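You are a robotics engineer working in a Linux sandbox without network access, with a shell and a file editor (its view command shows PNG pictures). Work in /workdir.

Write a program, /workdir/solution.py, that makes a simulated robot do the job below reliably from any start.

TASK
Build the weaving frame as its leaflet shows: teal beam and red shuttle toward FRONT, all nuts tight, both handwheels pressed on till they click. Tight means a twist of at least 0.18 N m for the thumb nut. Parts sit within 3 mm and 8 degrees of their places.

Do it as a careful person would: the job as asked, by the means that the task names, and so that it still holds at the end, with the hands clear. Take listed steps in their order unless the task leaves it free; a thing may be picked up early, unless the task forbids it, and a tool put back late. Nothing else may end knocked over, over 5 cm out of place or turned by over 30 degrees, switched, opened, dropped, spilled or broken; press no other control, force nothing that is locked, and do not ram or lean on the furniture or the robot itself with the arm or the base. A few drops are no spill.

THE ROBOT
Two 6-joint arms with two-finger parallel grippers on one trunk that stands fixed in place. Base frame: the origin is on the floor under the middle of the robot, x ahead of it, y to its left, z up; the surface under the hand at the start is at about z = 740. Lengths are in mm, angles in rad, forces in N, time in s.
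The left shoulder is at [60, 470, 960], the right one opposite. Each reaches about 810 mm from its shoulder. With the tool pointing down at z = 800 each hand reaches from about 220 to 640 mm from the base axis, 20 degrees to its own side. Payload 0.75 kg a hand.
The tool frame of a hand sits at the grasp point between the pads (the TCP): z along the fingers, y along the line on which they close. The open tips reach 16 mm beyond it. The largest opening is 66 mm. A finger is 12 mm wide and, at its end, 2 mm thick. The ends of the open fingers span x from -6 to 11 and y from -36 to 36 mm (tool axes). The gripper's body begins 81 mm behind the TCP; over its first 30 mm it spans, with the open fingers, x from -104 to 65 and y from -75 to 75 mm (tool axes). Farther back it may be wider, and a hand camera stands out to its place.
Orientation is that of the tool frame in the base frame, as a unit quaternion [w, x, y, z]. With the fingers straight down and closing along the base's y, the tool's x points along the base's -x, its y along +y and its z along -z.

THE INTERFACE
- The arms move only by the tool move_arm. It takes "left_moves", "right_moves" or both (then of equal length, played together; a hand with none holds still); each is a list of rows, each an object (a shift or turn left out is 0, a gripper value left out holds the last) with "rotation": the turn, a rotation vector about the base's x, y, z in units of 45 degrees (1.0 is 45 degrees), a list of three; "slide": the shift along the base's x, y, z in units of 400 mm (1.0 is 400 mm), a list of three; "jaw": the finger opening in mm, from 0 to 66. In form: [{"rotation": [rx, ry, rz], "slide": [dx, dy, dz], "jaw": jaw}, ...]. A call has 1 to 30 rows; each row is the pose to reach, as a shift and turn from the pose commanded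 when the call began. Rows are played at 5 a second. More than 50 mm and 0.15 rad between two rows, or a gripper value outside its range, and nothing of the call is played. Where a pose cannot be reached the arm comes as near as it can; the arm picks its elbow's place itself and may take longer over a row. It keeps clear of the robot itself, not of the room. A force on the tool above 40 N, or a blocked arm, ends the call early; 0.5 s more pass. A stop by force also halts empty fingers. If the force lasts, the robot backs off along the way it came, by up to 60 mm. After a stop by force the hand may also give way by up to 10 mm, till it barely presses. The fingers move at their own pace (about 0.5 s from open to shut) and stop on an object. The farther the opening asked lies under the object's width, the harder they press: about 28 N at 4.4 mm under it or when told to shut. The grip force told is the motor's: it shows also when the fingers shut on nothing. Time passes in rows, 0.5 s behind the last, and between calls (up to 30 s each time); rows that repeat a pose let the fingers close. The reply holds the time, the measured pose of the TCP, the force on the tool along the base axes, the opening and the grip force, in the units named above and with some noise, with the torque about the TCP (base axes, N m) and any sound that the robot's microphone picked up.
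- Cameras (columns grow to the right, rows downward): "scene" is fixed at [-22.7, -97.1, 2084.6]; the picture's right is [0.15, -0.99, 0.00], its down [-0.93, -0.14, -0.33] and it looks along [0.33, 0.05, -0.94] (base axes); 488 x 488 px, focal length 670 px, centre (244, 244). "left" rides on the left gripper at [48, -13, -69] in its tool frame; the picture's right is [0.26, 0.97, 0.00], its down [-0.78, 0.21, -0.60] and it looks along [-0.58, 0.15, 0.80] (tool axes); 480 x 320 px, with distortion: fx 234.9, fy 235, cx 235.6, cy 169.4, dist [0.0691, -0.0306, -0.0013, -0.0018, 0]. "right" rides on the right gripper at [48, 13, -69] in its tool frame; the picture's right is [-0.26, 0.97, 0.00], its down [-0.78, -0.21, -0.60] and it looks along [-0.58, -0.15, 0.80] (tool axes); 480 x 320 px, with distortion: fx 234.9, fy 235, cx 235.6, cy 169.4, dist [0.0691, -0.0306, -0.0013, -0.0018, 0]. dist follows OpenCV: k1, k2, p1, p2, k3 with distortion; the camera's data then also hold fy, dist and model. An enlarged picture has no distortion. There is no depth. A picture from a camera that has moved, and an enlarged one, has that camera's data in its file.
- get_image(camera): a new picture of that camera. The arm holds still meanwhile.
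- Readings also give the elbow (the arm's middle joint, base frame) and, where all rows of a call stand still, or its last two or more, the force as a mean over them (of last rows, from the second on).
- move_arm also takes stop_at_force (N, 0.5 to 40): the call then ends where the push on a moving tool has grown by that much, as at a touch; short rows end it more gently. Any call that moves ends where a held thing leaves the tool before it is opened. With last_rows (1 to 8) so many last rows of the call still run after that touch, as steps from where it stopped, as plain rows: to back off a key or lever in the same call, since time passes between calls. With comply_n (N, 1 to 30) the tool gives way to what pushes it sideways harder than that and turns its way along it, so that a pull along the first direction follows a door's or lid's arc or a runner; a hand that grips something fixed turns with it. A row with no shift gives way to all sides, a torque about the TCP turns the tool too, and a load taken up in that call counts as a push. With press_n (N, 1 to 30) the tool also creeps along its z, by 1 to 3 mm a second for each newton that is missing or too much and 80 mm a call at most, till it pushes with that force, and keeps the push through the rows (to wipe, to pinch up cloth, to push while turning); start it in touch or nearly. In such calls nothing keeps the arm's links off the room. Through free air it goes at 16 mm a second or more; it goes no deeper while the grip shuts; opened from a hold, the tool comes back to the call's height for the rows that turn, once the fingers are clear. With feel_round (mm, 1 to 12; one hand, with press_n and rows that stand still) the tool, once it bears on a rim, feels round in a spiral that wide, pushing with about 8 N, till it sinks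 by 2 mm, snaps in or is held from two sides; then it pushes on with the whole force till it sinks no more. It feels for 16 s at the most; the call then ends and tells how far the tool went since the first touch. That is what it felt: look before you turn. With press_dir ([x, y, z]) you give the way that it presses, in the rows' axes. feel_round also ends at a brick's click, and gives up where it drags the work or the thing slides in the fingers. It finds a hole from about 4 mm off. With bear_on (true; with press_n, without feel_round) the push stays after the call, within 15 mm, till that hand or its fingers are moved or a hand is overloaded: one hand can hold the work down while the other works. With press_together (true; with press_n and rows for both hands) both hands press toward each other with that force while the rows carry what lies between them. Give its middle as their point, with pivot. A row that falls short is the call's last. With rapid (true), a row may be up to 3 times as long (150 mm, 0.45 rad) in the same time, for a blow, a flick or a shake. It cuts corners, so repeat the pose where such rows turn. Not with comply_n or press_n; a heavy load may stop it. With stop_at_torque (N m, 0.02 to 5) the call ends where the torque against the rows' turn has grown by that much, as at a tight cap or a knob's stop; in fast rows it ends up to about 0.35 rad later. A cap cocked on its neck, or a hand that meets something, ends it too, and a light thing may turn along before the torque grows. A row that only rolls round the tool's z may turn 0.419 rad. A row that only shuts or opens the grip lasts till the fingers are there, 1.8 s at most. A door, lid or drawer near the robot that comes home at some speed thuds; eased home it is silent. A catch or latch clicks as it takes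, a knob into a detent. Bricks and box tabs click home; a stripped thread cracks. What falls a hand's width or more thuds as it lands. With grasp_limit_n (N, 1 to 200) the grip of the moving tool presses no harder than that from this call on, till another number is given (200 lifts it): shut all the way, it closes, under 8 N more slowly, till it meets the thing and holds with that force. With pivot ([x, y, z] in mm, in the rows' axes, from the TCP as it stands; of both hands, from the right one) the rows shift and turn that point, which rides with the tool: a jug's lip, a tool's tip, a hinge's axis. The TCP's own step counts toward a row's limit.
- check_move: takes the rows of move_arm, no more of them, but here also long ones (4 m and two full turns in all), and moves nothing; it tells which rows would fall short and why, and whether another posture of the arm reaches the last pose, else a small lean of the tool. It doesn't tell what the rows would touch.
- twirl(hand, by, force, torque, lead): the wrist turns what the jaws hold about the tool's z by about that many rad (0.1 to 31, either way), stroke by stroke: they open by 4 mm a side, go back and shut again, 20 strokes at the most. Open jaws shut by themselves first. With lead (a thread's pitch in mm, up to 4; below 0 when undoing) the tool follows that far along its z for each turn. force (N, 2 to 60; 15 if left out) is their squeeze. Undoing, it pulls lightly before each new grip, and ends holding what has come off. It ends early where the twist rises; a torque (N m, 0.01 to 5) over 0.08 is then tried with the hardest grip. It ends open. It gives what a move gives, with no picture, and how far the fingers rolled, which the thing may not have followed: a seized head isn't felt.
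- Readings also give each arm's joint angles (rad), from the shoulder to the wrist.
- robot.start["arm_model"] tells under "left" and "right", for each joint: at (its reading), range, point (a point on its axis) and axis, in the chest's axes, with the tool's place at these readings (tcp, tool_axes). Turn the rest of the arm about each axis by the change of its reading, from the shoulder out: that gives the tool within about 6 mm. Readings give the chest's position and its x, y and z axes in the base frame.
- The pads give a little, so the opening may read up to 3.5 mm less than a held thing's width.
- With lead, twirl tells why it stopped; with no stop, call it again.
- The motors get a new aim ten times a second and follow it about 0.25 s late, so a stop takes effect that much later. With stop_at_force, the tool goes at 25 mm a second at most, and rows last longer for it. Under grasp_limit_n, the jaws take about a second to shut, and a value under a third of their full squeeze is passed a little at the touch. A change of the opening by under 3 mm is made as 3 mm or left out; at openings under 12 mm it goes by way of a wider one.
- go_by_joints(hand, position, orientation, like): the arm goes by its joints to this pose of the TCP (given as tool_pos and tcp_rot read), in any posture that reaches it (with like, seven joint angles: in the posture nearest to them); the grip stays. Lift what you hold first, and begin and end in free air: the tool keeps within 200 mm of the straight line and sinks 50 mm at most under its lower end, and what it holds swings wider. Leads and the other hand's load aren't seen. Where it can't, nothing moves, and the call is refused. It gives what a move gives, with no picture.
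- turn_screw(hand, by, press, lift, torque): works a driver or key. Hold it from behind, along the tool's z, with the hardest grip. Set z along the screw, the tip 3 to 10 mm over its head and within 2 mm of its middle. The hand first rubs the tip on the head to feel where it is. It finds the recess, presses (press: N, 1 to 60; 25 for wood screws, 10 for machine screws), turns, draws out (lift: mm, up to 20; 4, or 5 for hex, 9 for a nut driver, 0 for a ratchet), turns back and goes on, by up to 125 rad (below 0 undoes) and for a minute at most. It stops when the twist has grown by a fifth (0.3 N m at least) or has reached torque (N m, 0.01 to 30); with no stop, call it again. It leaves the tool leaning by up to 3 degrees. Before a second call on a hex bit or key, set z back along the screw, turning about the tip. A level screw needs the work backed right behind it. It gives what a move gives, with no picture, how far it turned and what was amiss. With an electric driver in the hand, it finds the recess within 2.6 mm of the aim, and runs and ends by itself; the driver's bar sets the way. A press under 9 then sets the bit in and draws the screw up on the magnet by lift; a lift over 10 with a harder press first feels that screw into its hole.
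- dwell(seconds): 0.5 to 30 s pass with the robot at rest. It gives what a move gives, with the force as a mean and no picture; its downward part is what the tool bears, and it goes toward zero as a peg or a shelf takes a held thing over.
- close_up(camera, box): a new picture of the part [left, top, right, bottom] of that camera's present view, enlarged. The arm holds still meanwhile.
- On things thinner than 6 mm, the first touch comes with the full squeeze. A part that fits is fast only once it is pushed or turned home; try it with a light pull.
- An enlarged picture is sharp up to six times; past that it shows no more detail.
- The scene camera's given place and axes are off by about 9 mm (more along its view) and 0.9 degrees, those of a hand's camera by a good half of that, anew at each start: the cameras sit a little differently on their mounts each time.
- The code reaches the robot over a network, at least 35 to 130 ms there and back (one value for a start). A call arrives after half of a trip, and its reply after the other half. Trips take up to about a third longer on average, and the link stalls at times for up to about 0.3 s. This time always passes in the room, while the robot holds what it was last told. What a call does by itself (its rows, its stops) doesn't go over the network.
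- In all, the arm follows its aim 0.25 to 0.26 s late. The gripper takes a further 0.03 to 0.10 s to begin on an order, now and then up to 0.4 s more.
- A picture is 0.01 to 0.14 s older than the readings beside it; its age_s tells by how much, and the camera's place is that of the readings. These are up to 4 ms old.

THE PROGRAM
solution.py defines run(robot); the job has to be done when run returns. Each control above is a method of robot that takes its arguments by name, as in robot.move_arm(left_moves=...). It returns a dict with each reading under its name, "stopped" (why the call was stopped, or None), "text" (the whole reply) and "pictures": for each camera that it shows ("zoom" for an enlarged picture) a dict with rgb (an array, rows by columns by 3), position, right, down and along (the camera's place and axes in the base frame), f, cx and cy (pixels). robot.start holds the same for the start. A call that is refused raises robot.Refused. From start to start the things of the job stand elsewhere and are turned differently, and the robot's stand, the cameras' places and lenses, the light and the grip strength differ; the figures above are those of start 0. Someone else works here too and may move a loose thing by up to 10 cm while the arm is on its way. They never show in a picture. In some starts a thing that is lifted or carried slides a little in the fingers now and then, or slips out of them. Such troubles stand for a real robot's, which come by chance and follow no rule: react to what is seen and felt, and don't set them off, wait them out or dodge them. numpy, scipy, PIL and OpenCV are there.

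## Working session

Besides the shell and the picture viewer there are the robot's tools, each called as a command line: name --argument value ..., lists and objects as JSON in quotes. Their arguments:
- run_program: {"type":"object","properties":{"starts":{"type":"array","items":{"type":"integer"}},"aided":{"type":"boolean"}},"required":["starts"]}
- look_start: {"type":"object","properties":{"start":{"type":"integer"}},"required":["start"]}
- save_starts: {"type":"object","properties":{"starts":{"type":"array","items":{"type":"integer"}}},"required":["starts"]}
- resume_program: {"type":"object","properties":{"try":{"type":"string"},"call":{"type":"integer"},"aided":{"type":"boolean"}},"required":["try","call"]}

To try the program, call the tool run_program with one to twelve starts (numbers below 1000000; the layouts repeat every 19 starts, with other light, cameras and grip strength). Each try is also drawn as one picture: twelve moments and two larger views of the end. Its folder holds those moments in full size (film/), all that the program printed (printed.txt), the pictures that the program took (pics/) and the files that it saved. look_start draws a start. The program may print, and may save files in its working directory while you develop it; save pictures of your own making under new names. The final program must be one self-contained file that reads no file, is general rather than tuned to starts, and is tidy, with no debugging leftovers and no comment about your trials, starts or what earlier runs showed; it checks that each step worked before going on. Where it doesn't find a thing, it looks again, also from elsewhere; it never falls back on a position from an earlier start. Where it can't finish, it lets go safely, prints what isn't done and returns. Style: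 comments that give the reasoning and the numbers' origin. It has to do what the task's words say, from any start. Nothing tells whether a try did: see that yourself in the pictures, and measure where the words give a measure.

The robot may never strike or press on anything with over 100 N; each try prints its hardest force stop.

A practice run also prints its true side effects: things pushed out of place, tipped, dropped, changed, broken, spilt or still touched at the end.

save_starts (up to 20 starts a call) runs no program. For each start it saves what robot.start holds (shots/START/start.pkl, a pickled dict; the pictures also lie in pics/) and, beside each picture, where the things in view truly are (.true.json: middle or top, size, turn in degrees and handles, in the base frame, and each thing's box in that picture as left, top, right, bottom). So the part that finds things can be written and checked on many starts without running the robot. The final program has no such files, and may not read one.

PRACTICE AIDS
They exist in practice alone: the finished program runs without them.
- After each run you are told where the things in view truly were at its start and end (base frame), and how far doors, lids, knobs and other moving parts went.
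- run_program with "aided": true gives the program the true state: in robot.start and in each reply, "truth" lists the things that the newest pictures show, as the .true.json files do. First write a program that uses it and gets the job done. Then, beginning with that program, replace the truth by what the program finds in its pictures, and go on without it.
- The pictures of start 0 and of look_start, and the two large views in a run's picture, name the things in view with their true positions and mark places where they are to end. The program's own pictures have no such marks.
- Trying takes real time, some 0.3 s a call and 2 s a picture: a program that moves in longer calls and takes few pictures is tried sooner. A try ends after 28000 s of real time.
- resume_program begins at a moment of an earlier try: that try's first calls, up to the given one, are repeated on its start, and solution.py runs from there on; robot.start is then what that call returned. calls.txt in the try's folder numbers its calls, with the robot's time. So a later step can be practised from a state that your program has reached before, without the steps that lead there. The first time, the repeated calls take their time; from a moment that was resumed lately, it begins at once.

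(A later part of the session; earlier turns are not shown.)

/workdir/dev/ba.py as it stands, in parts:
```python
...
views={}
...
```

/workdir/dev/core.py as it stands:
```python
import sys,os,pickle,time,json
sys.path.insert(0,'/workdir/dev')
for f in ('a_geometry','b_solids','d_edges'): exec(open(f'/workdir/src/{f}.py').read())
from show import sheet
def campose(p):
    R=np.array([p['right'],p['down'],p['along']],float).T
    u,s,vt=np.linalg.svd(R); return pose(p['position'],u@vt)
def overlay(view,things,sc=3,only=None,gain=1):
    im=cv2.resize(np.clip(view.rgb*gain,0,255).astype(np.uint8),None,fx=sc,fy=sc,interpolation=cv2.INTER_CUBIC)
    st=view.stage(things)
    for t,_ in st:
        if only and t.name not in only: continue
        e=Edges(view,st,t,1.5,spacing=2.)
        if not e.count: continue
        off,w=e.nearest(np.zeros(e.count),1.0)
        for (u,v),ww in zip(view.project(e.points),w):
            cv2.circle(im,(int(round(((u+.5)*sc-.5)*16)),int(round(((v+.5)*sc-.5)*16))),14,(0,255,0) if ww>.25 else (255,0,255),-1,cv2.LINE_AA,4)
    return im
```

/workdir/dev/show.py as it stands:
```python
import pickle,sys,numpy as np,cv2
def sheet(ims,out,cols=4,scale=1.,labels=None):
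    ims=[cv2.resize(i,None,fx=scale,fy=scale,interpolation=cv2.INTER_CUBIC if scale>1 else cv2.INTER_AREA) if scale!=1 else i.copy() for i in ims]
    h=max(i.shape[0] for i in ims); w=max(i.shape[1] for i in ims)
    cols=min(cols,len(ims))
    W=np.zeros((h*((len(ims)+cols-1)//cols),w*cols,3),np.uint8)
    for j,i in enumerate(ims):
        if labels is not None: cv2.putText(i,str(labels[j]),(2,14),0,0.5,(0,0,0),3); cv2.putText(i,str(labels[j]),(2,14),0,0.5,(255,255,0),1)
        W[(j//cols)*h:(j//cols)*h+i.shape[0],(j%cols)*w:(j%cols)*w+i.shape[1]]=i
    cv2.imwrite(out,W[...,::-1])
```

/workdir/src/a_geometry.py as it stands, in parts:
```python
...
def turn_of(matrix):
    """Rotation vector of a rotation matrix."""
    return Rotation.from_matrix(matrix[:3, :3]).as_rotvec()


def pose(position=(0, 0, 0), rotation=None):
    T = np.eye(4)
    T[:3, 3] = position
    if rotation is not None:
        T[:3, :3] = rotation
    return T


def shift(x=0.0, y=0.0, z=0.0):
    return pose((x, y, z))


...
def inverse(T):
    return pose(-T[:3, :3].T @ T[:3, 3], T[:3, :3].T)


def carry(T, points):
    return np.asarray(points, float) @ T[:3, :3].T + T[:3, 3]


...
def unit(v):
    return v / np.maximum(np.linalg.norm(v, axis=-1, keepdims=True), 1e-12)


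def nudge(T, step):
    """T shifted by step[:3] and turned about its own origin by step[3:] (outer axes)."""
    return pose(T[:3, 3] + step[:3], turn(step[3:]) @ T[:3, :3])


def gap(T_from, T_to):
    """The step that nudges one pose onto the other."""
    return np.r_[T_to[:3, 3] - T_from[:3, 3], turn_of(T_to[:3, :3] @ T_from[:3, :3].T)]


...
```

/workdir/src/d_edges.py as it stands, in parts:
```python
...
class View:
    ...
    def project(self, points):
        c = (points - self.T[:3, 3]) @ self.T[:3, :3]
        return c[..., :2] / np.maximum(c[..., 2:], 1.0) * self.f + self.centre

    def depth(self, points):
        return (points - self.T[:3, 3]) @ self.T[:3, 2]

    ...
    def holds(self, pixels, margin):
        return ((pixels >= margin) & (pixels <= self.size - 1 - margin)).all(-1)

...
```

View /workdir/pics/a.png

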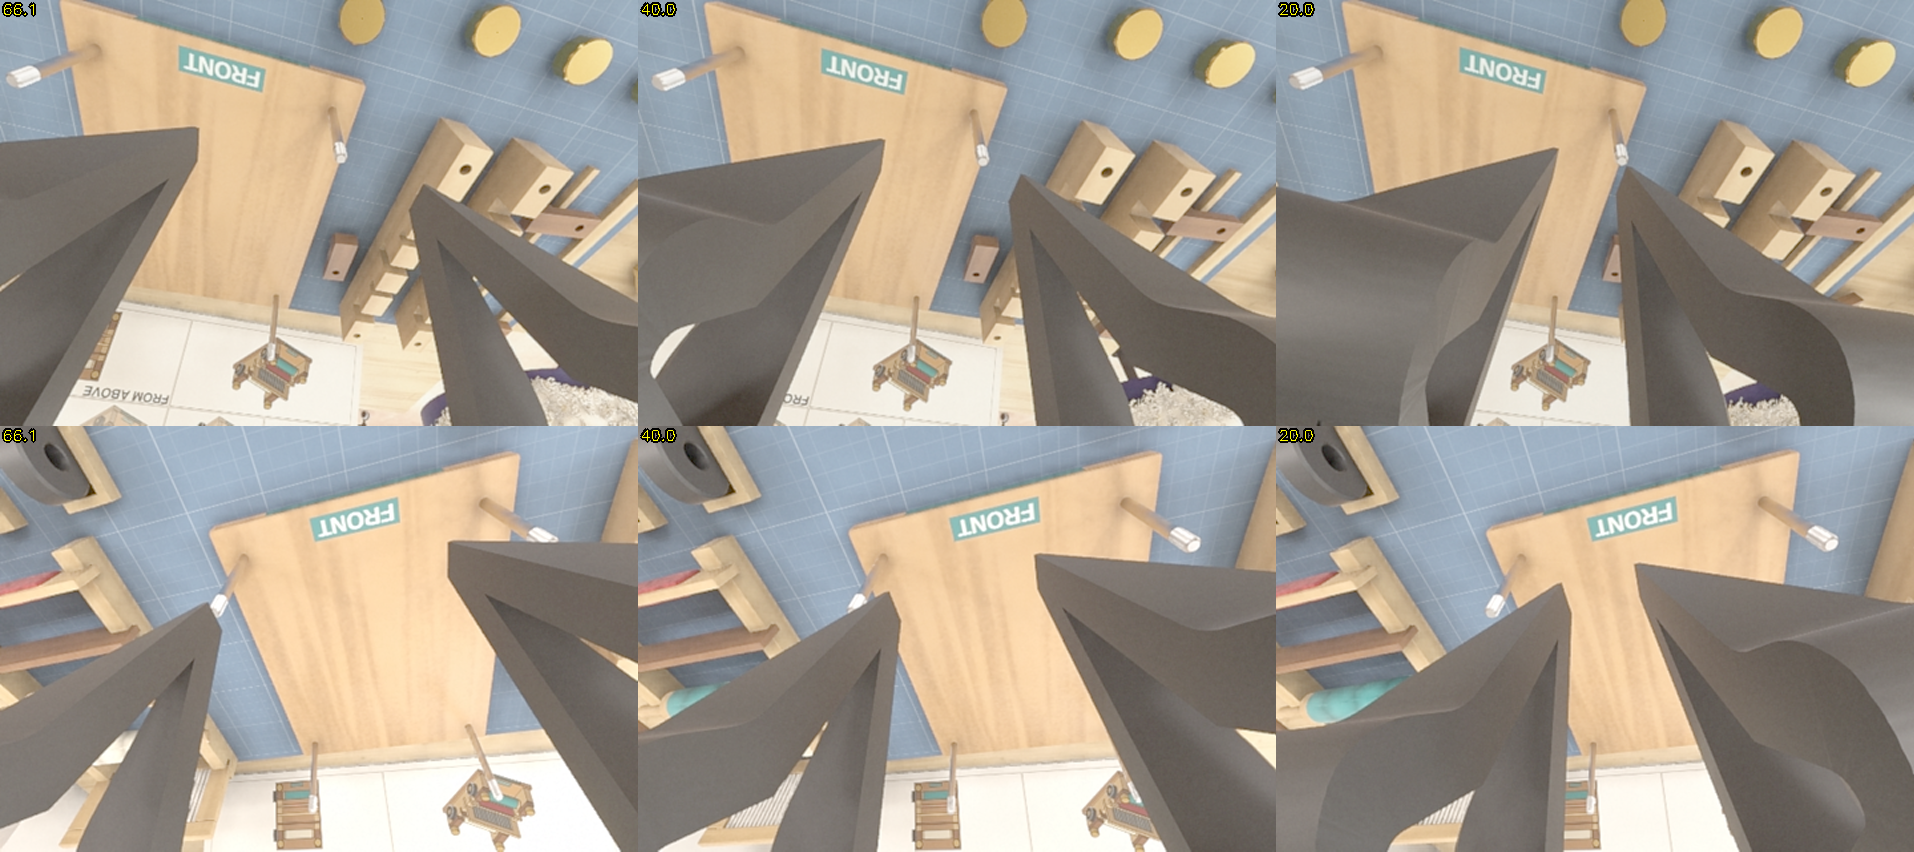

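```bash
cd /workdir; cat > src/c_kinematics.py <<'EOF'

# ======================================================================================
# The arms' geometry, from robot.start["arm_model"] and the cameras' data.
# ======================================================================================

SHOULDER = np.array([60.0, 470.0, 960.0])  # the left one; the right is its mirror image
UPPER_ARM, FOREARM, HAND = np.array([60.0, 0.0, 300.0]), 300.0, 199.8
LOWEST = np.array([-3.054, -1.815, 0.035, -3.054, -1.83, -3.054])
HIGHEST = np.array([3.054, 1.2217, 3.107, 3.054, 2.2, 3.054])
CAMERA_AT = np.array([47.7, -13.05, -69.3])  # left camera in its tool frame
CAMERA_AXES = np.array([[0.2563, 0.9666, 0], [-0.7753, 0.2055, -0.5972], [-0.5772, 0.153, 0.8021]])


def hinge(axis, angles):
    """Turns about the y (1) or z (2) axis, one matrix for each angle."""
    a, b = (axis + 1) % 3, (axis + 2) % 3
    T = np.tile(np.eye(4), np.shape(angles) + (1, 1))
    T[..., a, a] = T[..., b, b] = np.cos(angles)
    T[..., b, a], T[..., a, b] = np.sin(angles), -np.sin(angles)
    return T


def links(side, q):
    """Shoulder, elbow, wrist and tool poses in the robot's frame; side is 1 for left."""
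    shoulder = pose(SHOULDER * (1, side, 1)) @ hinge(2, -side * q[..., 0]) @ hinge(1, q[..., 1])
    elbow = shoulder @ pose(UPPER_ARM) @ hinge(1, q[..., 2])
    wrist = elbow @ shift(z=FOREARM) @ hinge(2, -side * q[..., 3]) @ hinge(1, q[..., 4])
    return shoulder, elbow, wrist, wrist @ hinge(2, -side * q[..., 5]) @ shift(z=HAND)


def joints_for(side, T):
    """Joint angles, elbow up, for tool poses in the robot's frame. A pose that is too far
    away gives a straight arm."""
    w = T[..., :3, 3] - T[..., :3, 2] * HAND - SHOULDER * (1, side, 1)
    heading, out = np.arctan2(w[..., 1], w[..., 0]), np.hypot(w[..., 0], w[..., 1])
    upper, crank = np.linalg.norm(UPPER_ARM), np.arctan2(UPPER_ARM[0], UPPER_ARM[2])
    cosine = ((w ** 2).sum(-1) - upper ** 2 - FOREARM ** 2) / (2 * upper * FOREARM)
    bend = np.arccos(np.clip(cosine, -1, 1))
    lift = (np.arctan2(out, w[..., 2]) - crank
            - np.arctan2(FOREARM * np.sin(bend), upper + FOREARM * np.cos(bend)))
    M = hinge(1, -lift - bend - crank) @ hinge(2, -heading) @ T
    return np.stack([-side * heading, lift, bend + crank,
                     -side * np.arctan2(M[..., 1, 2], M[..., 0, 2]),
                     np.arccos(np.clip(M[..., 2, 2], -1, 1)),
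                     -side * np.arctan2(M[..., 2, 1], -M[..., 2, 0])], -1)


def nominal_mount(side):
    axes = CAMERA_AXES * (1, side, 1) * np.array([[side], [1], [1]])
    return pose(CAMERA_AT * (1, side, 1), Rotation.from_matrix(axes.T).as_matrix())


class Calibration:
    """Where an arm's tool truly is, in the mat's frame, for given joint readings.

    Unknown are a zero error for each joint, the sag of three joints under the arm's
    weight, the robot's place by the mat and the camera's seat on the gripper. They are
    fitted anew to all camera poses that have been measured on the mat's grid."""

    SPREAD = np.r_[[0.04] * 6, [0.01] * 3, 30, 30, 4, 0.004, 0.004, 0.04, [0.4] * 3, [0.004] * 3]

    def __init__(self, side, stand, mount):
        self.side, self.first_stand, self.first_mount = side, stand, mount
        self.values = np.zeros(len(self.SPREAD))
        self.doubt = np.diag(self.SPREAD ** 2)
        self.readings, self.poses, self.weights = [], [], []

    def stand(self, values=None):
        values = self.values if values is None else values
        return nudge(self.first_stand, values[9:15])

    def mount(self, values=None):
        values = self.values if values is None else values
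        return nudge(self.first_mount, values[15:])

    def error(self, q, values=None):
        values = self.values if values is None else values
        upper = np.sin(q[..., 1] + 0.2)
        fore = np.sin(q[..., 1] + q[..., 2])
        hand = np.sin(q[..., 1] + q[..., 2] + q[..., 4])
        error = np.zeros(q.shape) + values[:6]
        error[..., 1] += values[6] * (upper + fore / 2 - 1.2)
        error[..., 2] += values[7] * (fore + hand / 4 - 1.0)
        error[..., 4] += values[8] * hand
        return error

    def tool(self, q, values=None):
        return self.stand(values) @ links(self.side, q + self.error(q, values))[3]

    def camera(self, q, values=None):
        return self.tool(q, values) @ self.mount(values)

    def joints(self, T):
        """The readings at which the tool truly has these poses."""
        true = joints_for(self.side, inverse(self.stand()) @ T)
        return true - self.error(true - self.error(true))

    def slopes(self, q):
        camera = self.camera(q)
        return np.stack([gap(camera, self.camera(q, self.values + step)) / 1e-5
                         for step in np.eye(len(self.values)) * 1e-5], -1)

    def camera_doubt(self, q):
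        slopes = self.slopes(q)
        return slopes @ self.doubt @ slopes.T + MODEL_DOUBT

    def learn(self, q, camera, doubt):
        self.readings.append(q)
        self.poses.append(camera)
        self.weights.append(np.linalg.inv(doubt + MODEL_DOUBT))
        q, poses, weights = (np.array(v) for v in (self.readings, self.poses, self.weights))
        for round_ in range(3):
            miss, slopes = gap(self.camera(q), poses), self.slopes(q)
            # After the first round, poses that disagree with the rest lose their say.
            odd = np.einsum("ni,nij,nj->n", miss, weights, miss) * (round_ > 0)
            weighted = (weights / (1 + odd / 40)[:, None, None]) @ slopes
            information = np.einsum("nia,nib->ab", weighted, slopes) + np.diag(self.SPREAD ** -2)
            push = np.einsum("nia,ni->a", weighted, miss) - self.values / self.SPREAD ** 2
            self.doubt = np.linalg.inv(information)
            self.values = self.values + self.doubt @ push


# What the fitted model leaves over: 0.3 mm and 0.1 degrees.
MODEL_DOUBT = np.diag([0.3 ** 2] * 3 + [0.0015 ** 2] * 3)
EOF
python - <<'EOF'
s=open('/workdir/src/a_geometry.py').read()
s=s.replace('''    """Rotation vector of a rotation matrix."""
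    return Rotation.from_matrix(matrix[:3, :3]).as_rotvec()''','''    """Rotation vector of a rotation matrix or a pose, or of each in a row of them."""
    return Rotation.from_matrix(matrix[..., :3, :3]).as_rotvec()''')
s=s.replace('''    return np.r_[T_to[:3, 3] - T_from[:3, 3], turn_of(T_to[:3, :3] @ T_from[:3, :3].T)]''','''    turned = T_to[..., :3, :3] @ T_from[..., :3, :3].swapaxes(-1, -2)
    return np.concatenate([T_to[..., :3, 3] - T_from[..., :3, 3], turn_of(turned)], -1)''')
open('/workdir/src/a_geometry.py','w').write(s)
EOF
sed -i "s/('a_geometry','b_solids','d_edges')/('a_geometry','b_solids','c_kinematics','d_edges')/" dev/core.py
cd dev; cat > t5.py <<'EOF'
from ba import *
np.set_printoptions(suppress=True,linewidth=200)
out={}
for h,side in(('left',1),('right',-1)):
    c=Calibration(side,M,nominal_mount(side)); c.SPREAD=c.SPREAD.copy(); c.SPREAD[15:18]=4; c.SPREAD[18:]=.008
    for i in TT:
        if P[i]['cam']!=h or i in(15,18): continue
        q=np.delete(np.array(P[i]['read'][h+'_joint angles']),2)
        T0=links(side,q)[3]@nominal_mount(side)
        Tm=M@TT[i][0]@inverse(campose(P[i]))@T0
        print(i,np.round(gap(T0,campose(P[i]))*[1,1,1,1e3,1e3,1e3],1),np.round(gap(c.camera(q),Tm)*[1,1,1,1e3,1e3,1e3],1), np.abs(c.joints(c.tool(q))-q).max().round(5))
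        c.learn(q,Tm,np.diag([.2**2]*3+[.001**2]*3))
    print(np.round(c.values*np.r_[[1e3]*9,1,1,1,1e3,1e3,1e3,1,1,1,1e3,1e3,1e3],1)); print(np.round(np.sqrt(np.diag(c.doubt))*np.r_[[1e3]*9,1,1,1,1e3,1e3,1e3,1,1,1,1e3,1e3,1e3],1))
    out[h]=(c.values[15:],c.doubt[15:,15:])
pickle.dump(out,open('mounts0.pkl','wb'))
EOF
python t5.py
```

```text
0 [-0.1 -0.1 -0.2  1.3  0.8  1.7] [  1.9   2.6  -1.3   1.9 -11.7  -6.1] 0.0
3 [ 0.4 -0.   0.5  0.2 -1.4  0.9] [-0.7  0.1 -0.  -0.9 -3.1 -1.2] 0.0
6 [ 0.1 -0.2  0.6 -1.  -0.8  0.4] [ 1.2 -1.2  0.1  2.7  2.   2.2] 0.0
9 [ 0.5  0.5  0.2  0.8 -2.   2.5] [-0.7  0.2  0.   2.4  0.7 -0.8] 0.0
12 [ 0.4 -0.1  0.6  0.5 -0.5  1.1] [-1.2  0.2 -0.  -9.4  1.6  0.5] 0.0
21 [0.4 0.4 0.1 0.8 0.1 0.4] [ 0.9 -0.2  0.4 -4.   2.2  0.7] 0.0
24 [ 0.8  0.1  0.2  0.2 -1.5  1.3] [ 0.2  0.7  0.3 -2.9  2.8  0.1] 0.0
41 [ 0.  -0.1  0.2 -0.8 -1.2  0.3] [ 0.6 -0.2  0.5 -0.4  1.8  0.4] 0.0
42 [-0.2 -0.1  0.1  1.3 -0.7  0.5] [ 0.2  0.2  0.1 -0.1 -0.5  1. ] 0.0
43 [-0.3 -0.8  0.1  0.9  0.2  0.7] [ 1.1 -0.5 -0.   1.5  5.4 -0.8] 0.0
44 [-0.1 -0.3 -0.1  0.8 -0.7  1.2] [-0.9  0.4  0.  -0.3 -2.8 -0.4] 0.0
45 [-0.1 -0.  -0.3 -0.  -0.2  0. ] [-0.1  0.2  0.7 -1.1  1.4 -0.5] 0.0
[  4.6  -7.7   6.4  -9.6  -4.9   1.7  -1.3   1.1  -2.1  -5.6   2.    3.3   1.    8.8   1.7  -0.6   1.    2.5   2.7 -11.3  -0.2]
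[25.8  2.9  2.5  1.4  2.6  7.9  1.6  6.1  5.6 12.3  2.4  1.6  1.8  2.  25.8  0.2  0.4  1.1  0.8  0.8  7.8]
46 [-0.2  0.   0.5  1.4 -0.6 -0.7] [  8.9  -8.   -6.1 -40.3  -6.5  11.1] 0.0
63 [-0.8 -0.3 -0.1  1.   0.  -1.7] [ 2.5  1.  -0.6  1.   1.5  2.7] 0.0
66 [ 0.1  0.5  0.3  1.2 -1.4  1.5] [ 1.4 11.4 -0.4 -5.2  7.5 -0.8] 0.0
69 [-0.4  0.1 -0.1  0.  -0.9  0.7] [ 0.2  0.8  0.   0.4 -0.3 -0.4] 0.0
72 [-0.5  0.2  0.1  1.7 -1.7 -0.5] [-0.1 -0.4 -0.   0.9 -1.3  0.5] 0.0
75 [-1.4  0.7  0.4  1.3 -0.3  1.1] [ 0.4 -0.   0.2 -0.8  1.6 -0.5] 0.0
78 [-0.9 -0.   0.4  0.3 -0.5 -0.8] [ 0.2 -0.1 -0.2  2.7 -0.4  0.7] 0.0
81 [-0.9  0.2  0.7  1.7 -0.8  0.3] [-0.4  0.5  0.5  0.9 -2.   0.3] 0.0
84 [-0.9  0.4 -0.5  0.2  1.2  0.3] [-0.   0.1  0.4  1.1  0.9  0.3] 0.0
87 [-0.5  0.8  0.   1.7 -1.2  0. ] [-0.4 -0.  -0.2  0.4 -2.8 -0.6] 0.0
90 [-0.3  0.5  0.2  1.1 -1.5 -0.9] [ 0.2  0.2  0.1 -0.5 -0.4 -0.4] 0.0
93 [-0.6 -0.3  0.5  0.6  0.1 -1.3] [-0.6  0.3 -0.1 -1.1 -1.2 -0.5] 0.0
96 [-1.4  0.4 -0.3 -0.4 -0.1  0.2] [-1.4  0.7 -0.2 -2.1 -4.8  1.4] 0.0
99 [-1.2  0.6  0.7  1.5 -0.5  0.2] [-0.1  0.1 -0.3 -0.7 -0.6 -0.7] 0.0
102 [-0.8 -0.1  0.5  1.4 -1.7  0.2] [ 1.   0.1  0.4  0.3  2.2 -0.1] 0.0
103 [-0.8 -0.3  0.1  0.9 -1.1  0.6] [ 0.6 -0.2  0.4  0.   1.3  0.8] 0.0
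[  2.8   2.2   1.1 -32.4  29.5   0.8  -0.8   4.8  -1.8   5.3  -0.5  -0.6  -2.4  -1.3   7.1  -5.   -6.9   4.1  -8.4  -0.1   1.1]
[25.8  2.6  2.1  1.   2.   7.9  1.8  4.3  4.5 12.2  2.2  1.2  1.5  1.8 25.8  0.1  0.4  0.8  0.6  0.6  7.8]
```

```bash
cd /workdir/dev; cat > t6.py <<'EOF'
from core import *
np.set_printoptions(suppress=True,linewidth=200)
for s in range(0,19,2):
    d=pickle.load(open(f'/workdir/shots/{s}/start.pkl','rb'))
    for h,side in(('left',1),('right',-1)):
        q=np.delete(np.array(d[h+'_joint angles']),2); T=links(side,q)[3]; e=d[h+'_tool_pos']-T[:3,3]; T[:3,3]=d[h+'_tool_pos']
        print(s,h,np.round(e,1),np.round(gap(nominal_mount(side),inverse(T)@campose(d['pictures'][h]))*[1,1,1,1e3,1e3,1e3],1),d['pictures'][h]['f'],d['chest position'])
print({k:v for k,v in d['pictures']['left'].items() if k!='rgb'})
g=pickle.load(open('geo0.pkl','rb'))
print({k:v for k,v in g['pics'][3].items() if k!='rgb'})
EOF
python t6.py
```

```text
0 left [-0.3  0.   0.6] [-0.2 -0.2  0.  -0.3 -1.6 -0.1] 234.9 [0.1, 0.1, 960.1]
0 right [-0.4 -0.3  0.1] [ 0.6  0.2 -0.2 -1.5 -0.3  0.8] 234.9 [0.1, 0.1, 960.1]
2 left [-0.1  0.7  0.1] [ 0.4 -0.4  0.1 -0.6  1.9 -1.7] 234.9 [0.1, -0.1, 959.8]
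2 right [-0.1 -0.3  0.7] [-0.3 -0.1 -0.1 -1.5  0.2  0.6] 234.9 [0.1, -0.1, 959.8]
4 left [-0.2  0.3 -0.1] [ 0.8  0.7 -0.1  0.2 -0.4 -1. ] 234.9 [0.2, 0.0, 959.9]
4 right [-0.2 -0.1 -0.4] [-0.4 -1.   0.   0.9 -0.4  0.4] 234.9 [0.2, 0.0, 959.9]
6 left [-0.6  0.6 -0. ] [ 0.7  0.5  0.5 -2.5 -0.4  0.7] 234.9 [-0.1, -0.0, 959.9]
6 right [-0.4 -0.1  0.7] [-0.6 -1.1  0.2 -1.1 -1.9  0.6] 234.9 [-0.1, -0.0, 959.9]
8 left [0.1 0.1 0.2] [ 0.9  0.1 -0.   1.5 -1.4 -0.5] 234.9 [0.0, -0.1, 960.0]
8 right [-0.6 -0.1  0.2] [-0.6  0.1 -0.1  0.3 -0.  -0.6] 234.9 [0.0, -0.1, 960.0]
10 left [0.2 0.3 0.1] [ 0.  -0.6  0.2 -1.4 -0.5  0. ] 234.9 [-0.0, 0.0, 959.9]
10 right [-0.3 -0.1  0.3] [ 0.2  0.4  0.3 -1.5 -1.6  1.1] 234.9 [-0.0, 0.0, 959.9]
12 left [-0.3  0.6 -0. ] [-0.7  0.3  0.1 -0.7 -0.5 -2.2] 234.9 [0.1, -0.2, 960.1]
12 right [-0.2 -0.2  0.2] [ 0.9 -0.2 -0.2 -0.2 -1.7 -0.7] 234.9 [0.1, -0.2, 960.1]
14 left [-0.4 -0.1  0.1] [-0.  -0.2  0.1 -0.3 -1.1  0.3] 234.9 [-0.0, -0.0, 959.9]
14 right [-0.2 -0.1  0.2] [-0.4  0.4 -0.2 -2.4 -1.3 -0.1] 234.9 [-0.0, -0.0, 959.9]
16 left [-0.2  0.4  0.3] [ 0.6 -0.2  0.1  1.6 -0.9  0.2] 234.9 [0.2, -0.0, 960.0]
16 right [-0.5 -0.1 -0.4] [-0.5 -0.  -0.4  1.1  0.2  0.5] 234.9 [0.2, -0.0, 960.0]
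18 left [-0.2  0.3  0.5] [-0.4 -0.3 -0.   0.4 -0.4 -0.7] 234.9 [0.0, 0.0, 959.8]
18 right [-0.5 -0.1 -0.4] [ 0.2  0.4 -0.3  0.8  0.8  0.2] 234.9 [0.0, 0.0, 959.8]
{'position': array([ 242.2,   -6.2, 1107.8]), 'right': array([-0.2514,  0.9677,  0.0211]), 'down': array([0.783 , 0.1906, 0.5921]), 'along': array([ 0.5689,  0.1654, -0.8056]), 'f': 234.9, 'cx': 235.6, 'cy': 169.4, 'fy': 235.0, 'dist': array([ 0.0691, -0.0306, -0.0013, -0.0018,  0.    ]), 'model': 'radial', 'age_s': 0.111}
{'position': array([388.5, 154.4, 930.8]), 'right': array([-0.2564,  0.9665, -0.0087]), 'down': array([0.7715, 0.21  , 0.6006]), 'along': array([ 0.5823,  0.1473, -0.7995]), 'f': 240.9, 'cx': 234.0, 'cy': 168.6, 'age_s': 0.034, 'cam': 'left', 'box': [0, 0, 480, 320], 'tag': 'sides', 'read': {'stopped': None, 'text': 'clock: 6.9\nleft_tool_pos: [436.2, 167.0, 861.6]\nleft_tcp_rot: [0.004, 0.0, 1.0, -0.004]\nleft_ft_force: [-3.9, 3.3, 1.2]\nleft_mean force: [-3.28, 2.92, 0.02]\nleft_wrist_torque: [-0.05, -0.06, -0.06]\nleft_width: 66.1\nleft_finger_force: 0.2\nleft_joint angles: [0.677, 0.55, 0.0, 1.445, 0.003, 1.138, 0.675]\nleft_elbow: [221.9, 340.0, 1185.0]\nright_tool_pos: [259.5, -397.0, 1005.7]\nright_tcp_rot: [0.004, 0.0, 1.0, 0.004]\nright_ft_force: [1.8, 2.0, 0.8]\nright_mean force: [1.58, 1.4, 0.6]\nright_wrist_torque: [-0.01, -0.05, -0.04]\nright_width: 66.1\nright_finger_force: 0.1\nright_joint angles: [0.346, -0.48, 0.0, 2.213, 0.007, 1.4, 0.342]\nright_elbow: [-20.0, -499.0, 1254.0]\nchest position: [0.1, 0.1, 960.1]\nchest axes: [[1.0, 0.0, 0.0], [0.0, 1.0, 0.0], [0.0, 0.0, 1.0]]', 'clock': 6.9, 'left_tool_pos': [436.2, 167.0, 861.6], 'left_tcp_rot': [0.004, 0.0, 1.0, -0.004], 'left_ft_force': [-3.9, 3.3, 1.2], 'left_mean force': [-3.28, 2.92, 0.02], 'left_wrist_torque': [-0.05,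 -0.06, -0.06], 'left_width': 66.1, 'left_finger_force': 0.2, 'left_joint angles': [0.677, 0.55, 0.0, 1.445, 0.003, 1.138, 0.675], 'left_elbow': [221.9, 340.0, 1185.0], 'right_tool_pos': [259.5, -397.0, 1005.7], 'right_tcp_rot': [0.004, 0.0, 1.0, 0.004], 'right_ft_force': [1.8, 2.0, 0.8], 'right_mean force': [1.58, 1.4, 0.6], 'right_wrist_torque': [-0.01, -0.05, -0.04], 'right_width': 66.1, 'right_finger_force': 0.1, 'right_joint angles': [0.346, -0.48, 0.0, 2.213, 0.007, 1.4, 0.342], 'right_elbow': [-20.0, -499.0, 1254.0], 'chest position': [0.1, 0.1, 960.1], 'chest axes': [[1.0, 0.0, 0.0], [0.0, 1.0, 0.0], [0.0, 0.0, 1.0]]}, 'truth': None}
```

```bash
cd /workdir/dev; cat > t6.py <<'EOF'
from core import *
np.set_printoptions(suppress=True,linewidth=200)
P=pickle.load(open('geo0.pkl','rb'))['pics']
for i in list(range(24,41))+list(range(46,56)):
    p=P[i];h=p['cam'];side=1 if h=='left' else -1;r=p['read']
    Tc=campose(p)@inverse(nominal_mount(side))
    print(i,np.round(joints_for(side,Tc)*1e3,1),np.round(Tc[:3,3],1),np.delete(np.array(r[h+'_joint angles']),2)*1e3,r[h+'_tool_pos'],r[h+'_tcp_rot'],r[h+'_width'])
EOF
python t6.py
```

```text
24 [ 928.   868.7  722.   -24.3 1560.6  927.2] [403.1  20.  902.3] [ 929.  867.  726.  -23. 1559.  927.] [402.5, 20.2, 902.4] [0.007, 0.001, 1.0, 0.011] 66.1
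25 [ 928.   868.6  721.8  -24.3 1560.8  927.3] [403.1  20.  902.4] [ 929.  867.  726.  -23. 1559.  927.] [402.5, 20.2, 902.4] [0.007, 0.001, 1.0, 0.011] 66.1
26 [ 928.   868.5  721.9  -24.3 1560.7  927.2] [403.1  20.  902.4] [ 929.  867.  726.  -23. 1559.  927.] [402.5, 20.2, 902.4] [0.007, 0.001, 1.0, 0.011] 66.1
27 [ 928.1  868.7  721.5  -24.2 1560.5  927.3] [403.1  19.9 902.4] [ 929.  867.  724.  -23. 1559.  927.] [402.5, 20.0, 902.5] [0.007, 0.001, 1.0, 0.011] 66.1
28 [ 928.2  869.2  720.6  -24.3 1560.9  927.4] [403.1  19.8 902.4] [ 929.  867.  724.  -23. 1559.  927.] [402.5, 20.0, 902.5] [0.007, 0.001, 1.0, 0.011] 66.1
29 [ 928.5  869.   721.2  -21.1 1557.9  927.6] [402.7  18.9 902.3] [ 929.  869.  724.  -19. 1557.  927.] [402.2, 19.0, 902.2] [0.006, 0.001, 1.0, 0.009] 49.9
30 [ 928.5  869.   721.2  -21.1 1557.9  927.6] [402.7  18.9 902.3] [ 929.  869.  724.  -19. 1557.  927.] [402.2, 19.0, 902.2] [0.006, 0.001, 1.0, 0.009] 49.9
31 [ 928.6  869.2  721.2  -17.8 1555.7  927.6] [402.4  18.2 902.1] [ 929.  869.  724.  -17. 1553.  927.] [402.2, 18.3, 902.0] [0.006, 0.001, 1.0, 0.007] 40.0
32 [ 928.6  869.2  721.2  -17.8 1555.7  927.6] [402.4  18.2 902.1] [ 929.  869.  724.  -17. 1553.  927.] [402.2, 18.3, 902.0] [0.006, 0.001, 1.0, 0.007] 40.0
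33 [ 928.2  871.3  718.4  -17.9 1563.5  927.1] [401.9  19.2 901.8] [ 929.  871.  721.  -17. 1562.  927.] [401.3, 19.2, 901.9] [0.004, 0.001, 1.0, 0.01] 29.9
34 [ 928.3  871.3  718.4  -18.  1563.4  927.1] [401.9  19.2 901.8] [ 929.  871.  721.  -17. 1562.  927.] [401.3, 19.2, 901.9] [0.004, 0.001, 1.0, 0.01] 29.9
35 [ 928.5  872.2  717.5  -19.7 1555.2  927.4] [403.2  17.9 901.6] [ 929.  871.  721.  -19. 1553.  927.] [402.6, 17.9, 901.5] [0.007, 0.001, 1.0, 0.007] 20.0
36 [ 928.5  872.2  717.5  -19.7 1555.3  927.5] [403.2  17.9 901.6] [ 929.  871.  721.  -19. 1553.  927.] [402.6, 17.9, 901.5] [0.007, 0.001, 1.0, 0.007] 20.0
37 [ 928.9  871.7  718.1  -19.8 1563.6  927.7] [401.9  19.1 901.7] [ 929.  871.  721.  -19. 1560.  927.] [401.5, 19.3, 901.5] [0.004, 0.001, 1.0, 0.01] 9.9
38 [ 928.9  871.6  718.1  -19.9 1563.5  927.7] [401.9  19.1 901.7] [ 929.  871.  721.  -19. 1560.  927.] [401.5, 19.3, 901.5] [0.004, 0.001, 1.0, 0.01] 9.9
39 [ 928.8  871.9  718.8  -21.5 1557.1  927.3] [403.   18.5 901.4] [ 929.  871.  721.  -21. 1555.  927.] [402.6, 18.4, 901.2] [0.007, 0.001, 1.0, 0.009] 0.0
40 [ 928.8  871.9  718.7  -21.5 1557.2  927.3] [403.   18.5 901.4] [ 929.  871.  721.  -21. 1555.  927.] [402.6, 18.4, 901.2] [0.007, 0.001, 1.0, 0.009] 0.0
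46 [ 908.3  778.   924.    -1.6 1447.5  901.9] [398.  -37.2 892.5] [ 908.  780.  922.   -2. 1449.  901.] [398.5, -37.9, 892.4] [-0.002, -0.003, 1.0, -0.004] 66.1
47 [ 908.3  778.   924.    -1.6 1447.5  901.9] [398.  -37.2 892.5] [ 908.  780.  922.   -2. 1449.  901.] [398.5, -37.9, 892.4] [-0.002, -0.003, 1.0, -0.004] 66.1
48 [ 908.3  778.   924.1   -1.6 1447.4  901.9] [398.  -37.2 892.5] [ 908.  780.  922.   -2. 1449.  901.] [398.5, -37.9, 892.4] [-0.002, -0.003, 1.0, -0.004] 66.1
49 [ 908.4  778.1  923.8   -1.7 1447.2  902. ] [398.1 -37.1 892.5] [ 908.  780.  920.   -2. 1450.  901.] [398.5, -37.7, 892.5] [-0.002, -0.003, 1.0, -0.004] 66.1
50 [ 908.4  778.1  923.8   -1.7 1447.2  902. ] [398.1 -37.1 892.5] [ 908.  780.  920.   -2. 1450.  901.] [398.5, -37.7, 892.5] [-0.002, -0.003, 1.0, -0.004] 66.1
51 [ 908.4  786.4  911.5   -5.  1458.6  902. ] [398.6 -37.4 891.6] [ 908.  789.  908.   -5. 1461.  901.] [399.2, -37.8, 891.7] [-0.003, -0.003, 1.0, -0.008] 49.9
52 [ 908.4  786.4  911.5   -5.1 1458.5  902. ] [398.6 -37.4 891.7] [ 908.  789.  908.   -5. 1461.  901.] [399.2, -37.8, 891.7] [-0.003, -0.003, 1.0, -0.008] 49.9
53 [ 908.6  786.1  912.1   -5.  1458.2  902. ] [398.5 -37.4 891.7] [ 908.  791.  908.   -5. 1461.  901.] [399.1, -37.7, 891.7] [-0.003, -0.003, 1.0, -0.008] 40.0
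54 [ 908.6  786.1  912.1   -5.  1458.2  902. ] [398.5 -37.4 891.7] [ 908.  791.  908.   -5. 1461.  901.] [399.1, -37.7, 891.7] [-0.003, -0.003, 1.0, -0.008] 40.0
55 [ 908.5  786.7  910.9   -4.9 1458.7  908.6] [398.6 -37.3 891.7] [ 908.  791.  906.   -5. 1461.  908.] [399.1, -37.6, 891.7] [-0.003, 0.0, 1.0, -0.008] 29.9
```

```bash
cd /workdir/dev; sed -i 's/\[47.7, -13.05, -69.3\]/[47.8, -13.0, -69.3]/' ../src/c_kinematics.py; cat > t7.py <<'EOF'
from ba import *
from scipy.optimize import least_squares
np.set_printoptions(suppress=True,linewidth=200)
m0=pickle.load(open('mounts0.pkl','rb'))
# lines per finger: (x, y outward from the inner face, z)
def lines(g):
    xa,xb,t,ax,bx,by,ay,y0=g
    A=(xa,y0,16); A2=(ax,ay,-30); B=(xb,y0,16); C=(xb,y0+t,16); C2=(bx,by,-30)
    return np.array([[A,A2],[A,B],[C,C2]],float)
g=np.array([-2,8.5,1.5,-19.5,18.6,19,0,0])
x=np.r_[g,m0['left'][0],m0['right'][0]]
def pts(x,i):
    p=P[i];h=p['cam'];side=1 if h=='left' else -1;w=p['read'][h+'_width']
    T=nudge(nominal_mount(side),x[8:14] if side==1 else x[14:20]); L=lines(x[:8]); out=[]
    for s in(-1,1):
        for k,(a,b) in enumerate(L):
            f=np.linspace(*((.2,.8,4) if k==1 else (.04,.75,24)))[:,None]; X=a*(1-f)+b*f; X[:,1]=s*(X[:,1]+w/2)
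            c=(X-T[:3,3])@T[:3,:3]; out.append(c[:,:2]/c[:,2:]*p['f']+[p['cx']-.5,p['cy']-.5])
    return out
idx=[i for i in list(range(27,39))+list(range(49,61))]
for rng in (12,6,3,2):
    obs=[]
    for i in idx:
        im=P[i]['rgb'].astype(np.float32).mean(2); o=[]
        for k,uv in enumerate(pts(x,i)):
            n=unit(uv[-1]-uv[0])[::-1]*(1,-1); s=np.arange(-rng-1,rng+1.01,.5)*(P[i]['f']/241 if rng>3 else 1)
            G=(uv[:,None]+n*s[None,:,None]).astype(np.float32); pr=cv2.remap(im,G,None,cv2.INTER_LINEAR)
            lg=np.log(pr+10); sl=np.abs(pr[:,4:]-pr[:,:-4]); j=np.clip(np.abs(lg[:,4:]-lg[:,:-4]).argmax(1),1,sl.shape[1]-2); r=np.arange(len(j))
            for _ in range(2): j=np.clip(j+(sl[r,j+1]>sl[r,j])-(sl[r,j-1]>sl[r,j]),1,sl.shape[1]-2)
            a,b,c=sl[r,j-1],sl[r,j],sl[r,j+1]; e=s[2:-2][j]+(s[1]-s[0])*np.clip((a-c)/np.minimum(a-2*b+c,-1e-6)/2,-.5,.5)
            ok=(b>25)&(uv>3).all(1)&(uv<[476,316]).all(1)
            o.append((uv+n*e[:,None],n,ok))
        obs.append(o)
    def res(x,prior=True):
        R=[]
        for i,o in zip(idx,obs):
            for uv,(t,n,ok) in zip(pts(x,i),o): R.append(((uv-t)@n)*ok)
        R=np.concatenate(R)
        if not prior: return R
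        R=np.sign(R)*np.sqrt(np.log1p((R/(rng/4))**2))*(rng/4)/.8
        return np.r_[R,np.linalg.cholesky(np.linalg.inv(m0['left'][1])).T@(x[8:14]-m0['left'][0]),np.linalg.cholesky(np.linalg.inv(m0['right'][1])).T@(x[14:]-m0['right'][0]),(x[:8]-g)/3]
    sol=least_squares(res,x,x_scale=np.r_[[1]*8,([1]*3+[.01]*3)*2]); x=sol.x
    R=res(x,False); print(rng,np.round(x[:8],2),np.round(x[8:]*np.tile([1,1,1,1e3,1e3,1e3],2),1),np.percentile(np.abs(R[R!=0]),[50,80,95]).round(2))
print(np.sqrt(np.diag(np.linalg.inv(sol.jac.T@sol.jac))).round(4))
ims=[]
for i in (28,32,36,50,54,58):
    im=cv2.resize((np.clip((P[i]['rgb']/255.)**.6,0,1)*255).astype(np.uint8),None,fx=4/3,fy=4/3)
    for uv in np.concatenate(pts(x,i)): cv2.circle(im,tuple(np.round(((uv+.5)*4/3-.5)*16).astype(int)),16,(0,255,0),-1,16,4)
    ims.append(im)
sheet(ims,'/workdir/pics/a.png',3)
for i,o in zip(idx,obs):
    print(i,[np.median(((uv-t)@n)[ok]).round(2) if ok.any() else None for uv,(t,n,ok) in zip(pts(x,i),o)])
EOF
python t7.py | sed 's/np.float64//g'
```

```text
12 [ -1.27   8.39   1.67 -18.7   17.97  21.17   4.83   0.02] [ -0.9   1.6   1.    3.3 -10.8   1.5  -4.8  -7.3   3.6  -7.4  -0.2  -3.3] [0.24 0.58 8.88]
6 [ -1.56   8.41   1.92 -18.11  17.72  22.     4.63  -0.02] [ -0.9   1.4   1.    3.  -10.9  -0.8  -4.9  -7.3   3.9  -7.6  -0.1  -2.8] [0.17 0.39 2.47]
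3 [ -1.56   8.41   1.87 -17.87  17.56  22.33   4.55  -0.02] [ -0.9   1.3   0.9   2.4 -11.1  -1.5  -4.9  -7.3   3.8  -7.6  -0.1  -3. ] [0.14 0.3  0.45]
2 [ -1.56   8.41   1.88 -17.85  17.57  22.31   4.55  -0.02] [ -0.9   1.3   0.9   2.4 -11.1  -1.6  -4.9  -7.3   3.8  -7.6  -0.1  -3. ] [0.14 0.31 0.44]
[0.1222 0.121  0.1538 0.1844 0.1333 0.219  0.0506 0.0208 0.1025 0.0712 0.1082 0.0006 0.0007 0.0006 0.0977 0.0531 0.1023 0.0005 0.0006 0.0005]
27 [(-0.15), (-0.06), (-0.08), (-0.05), (0.11), (-0.06)]
28 [(-0.28), (0.02), (0.18), (0.05), (-0.1), (-0.0)]
29 [(0.09), (-0.26), (0.02), (-0.33), (0.11), (-0.06)]
30 [(0.16), (-0.24), (0.4), (-0.32), None, (-0.1)]
31 [(-0.05), (-0.1), (-0.12), (-0.1), (0.07), (0.02)]
32 [(-0.1), (-0.05), (0.19), (0.13), (-0.15), (-0.08)]
33 [(0.06), (-0.22), (-0.03), (-0.14), (0.19), (-0.06)]
34 [(0.08), (-0.23), (0.13), (-0.02), (-0.03), (-0.07)]
35 [(-0.09), (0.04), (-0.23), (0.01), (-0.09), (0.25)]
36 [(-0.25), (0.27), (-0.01), (0.28), (-0.24), (0.27)]
37 [(0.32), (-0.1), (-0.13), (-0.21), (0.17), (0.16)]
38 [(0.01), (-0.12), (0.09), (0.04), (-0.07), (0.26)]
49 [(-0.11), (0.06), (-0.02), (0.1), (0.07), (0.07)]
50 [(-0.17), (0.2), (0.17), (0.28), (-0.07), (-0.42)]
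51 [(0.13), (1.22), (-0.02), (-0.18), (0.44), (-0.03)]
52 [(0.28), (1.77), (0.22), (-0.07), (0.46), (-0.38)]
53 [(-0.03), (0.03), (-0.09), (-0.04), (0.19), (0.04)]
54 [(-0.1), (0.17), (0.04), (0.21), (0.24), (-0.22)]
55 [(0.12), (-0.05), (-0.12), (-0.17), (0.32), (-0.01)]
56 [(0.12), (0.02), (0.05), (-0.05), (0.31), (-0.22)]
57 [(-0.01), (0.02), (-0.24), (0.02), (0.05), (0.08)]
58 [(-0.09), (0.4), (-0.14), (0.28), (-0.08), (-0.03)]
59 [(0.17), (-0.05), (-0.36), (-0.08), (0.33), (0.07)]
60 [(0.33), (0.13), (-0.27), (0.06), (0.11), (-0.12)]
```

View /workdir/pics/a.png

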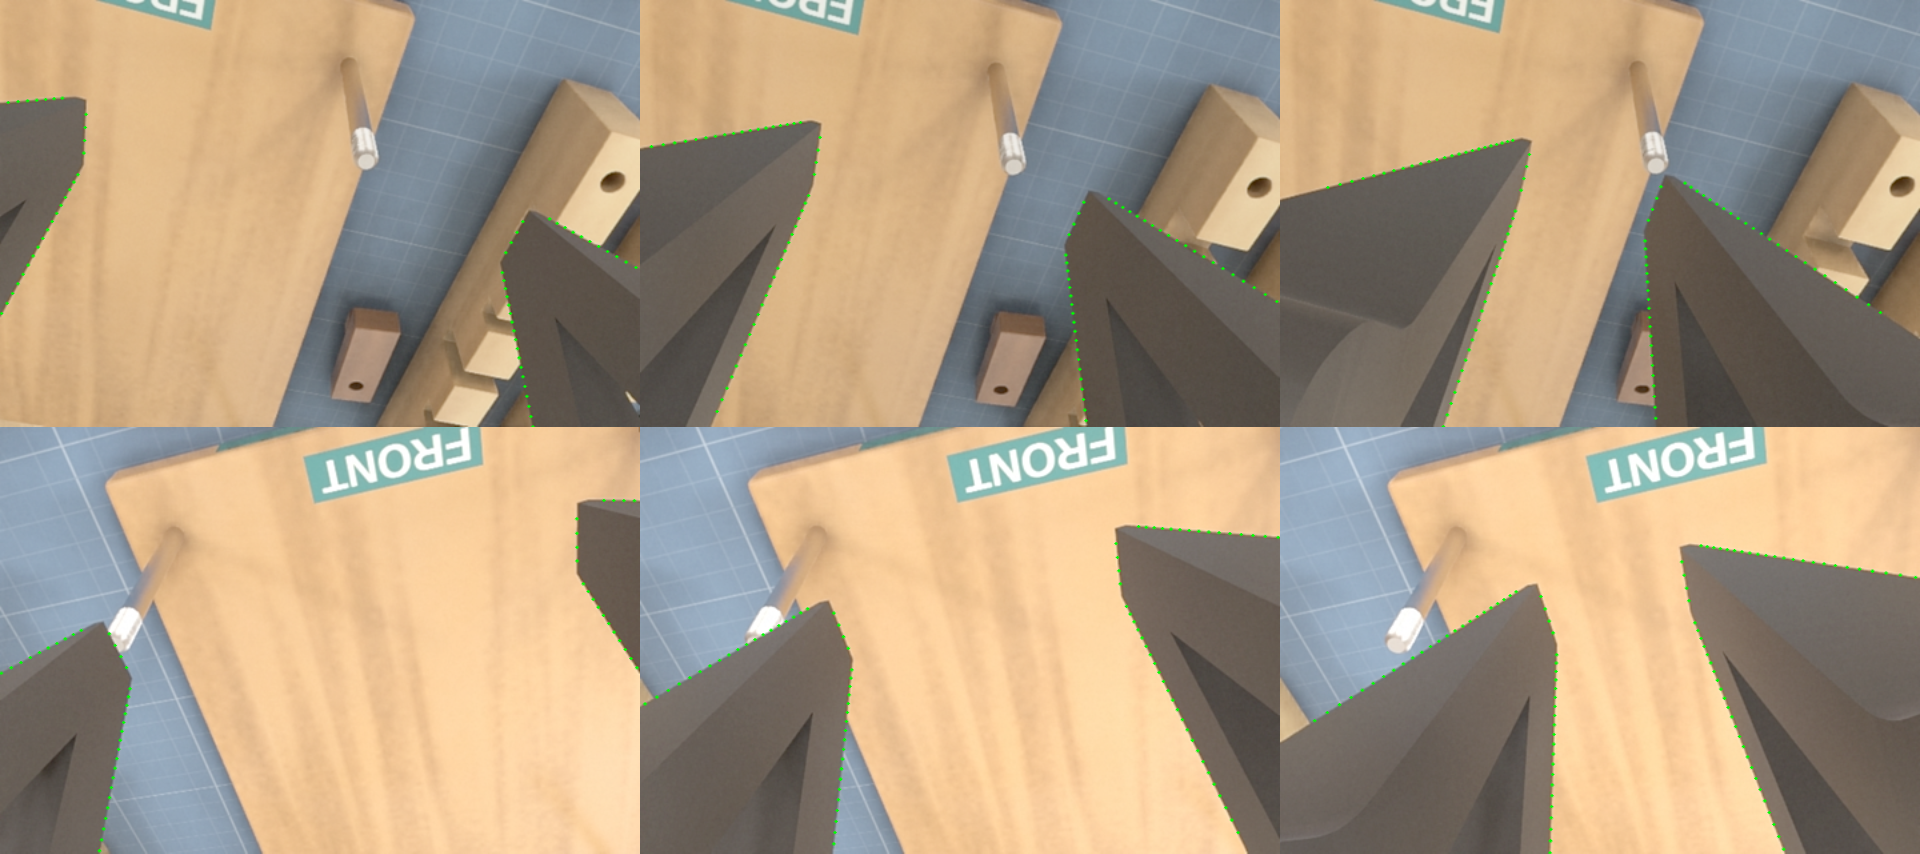

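```bash
cd /workdir/dev; cat > t8.py <<'EOF'
from ba import *
def crop(i,X,r,sc=6,g=1):
    v=views[i]; u=np.round(v.project(np.array(X,float))).astype(int); im=np.pad(P[i]['rgb'],((r,r),(r,r),(0,0)))[u[1]:u[1]+2*r,u[0]:u[0]+2*r]
    return cv2.resize((255*(im/255.)**g).astype(np.uint8),(380,380),interpolation=cv2.INTER_CUBIC)
T={t.name:t.T for t in things}
def best(X,n,cam=None):
    c=[(v.f/v.depth(X),i) for i,v in views.items() if v.depth(X)>20 and v.holds(v.project(X),25) and not (P[i]['rgb'][int(v.project(X)[1])-3:int(v.project(X)[1])+3,int(v.project(X)[0])-3:int(v.project(X)[0])+3].max()<75)]
    return [(i,s) for s,i in sorted(c)[::-1][:n]]
ims=[];lab=[]
for X,n,mm in ((carry(T['base'],(-95,70,76)),3,12),(carry(T['base'],(-95,-70,76)),2,12),(carry(T['nut0'],(0,0,9)),2,20),(carry(T['nut1'],(0,0,9)),1,20),(carry(T['nut3'],(0,0,9)),2,20),(carry(T['cap0'],(30,0,0)),3,25),(carry(T['teal'],(0,-88,0)),2,14)):
    for i,s in best(X,n): ims.append(crop(i,X,int(mm*s),g=.8)); lab.append(i)
sheet(ims,'/workdir/pics/a.png',5,1,lab)
EOF
python t8.py
```

```text
(no output)
```

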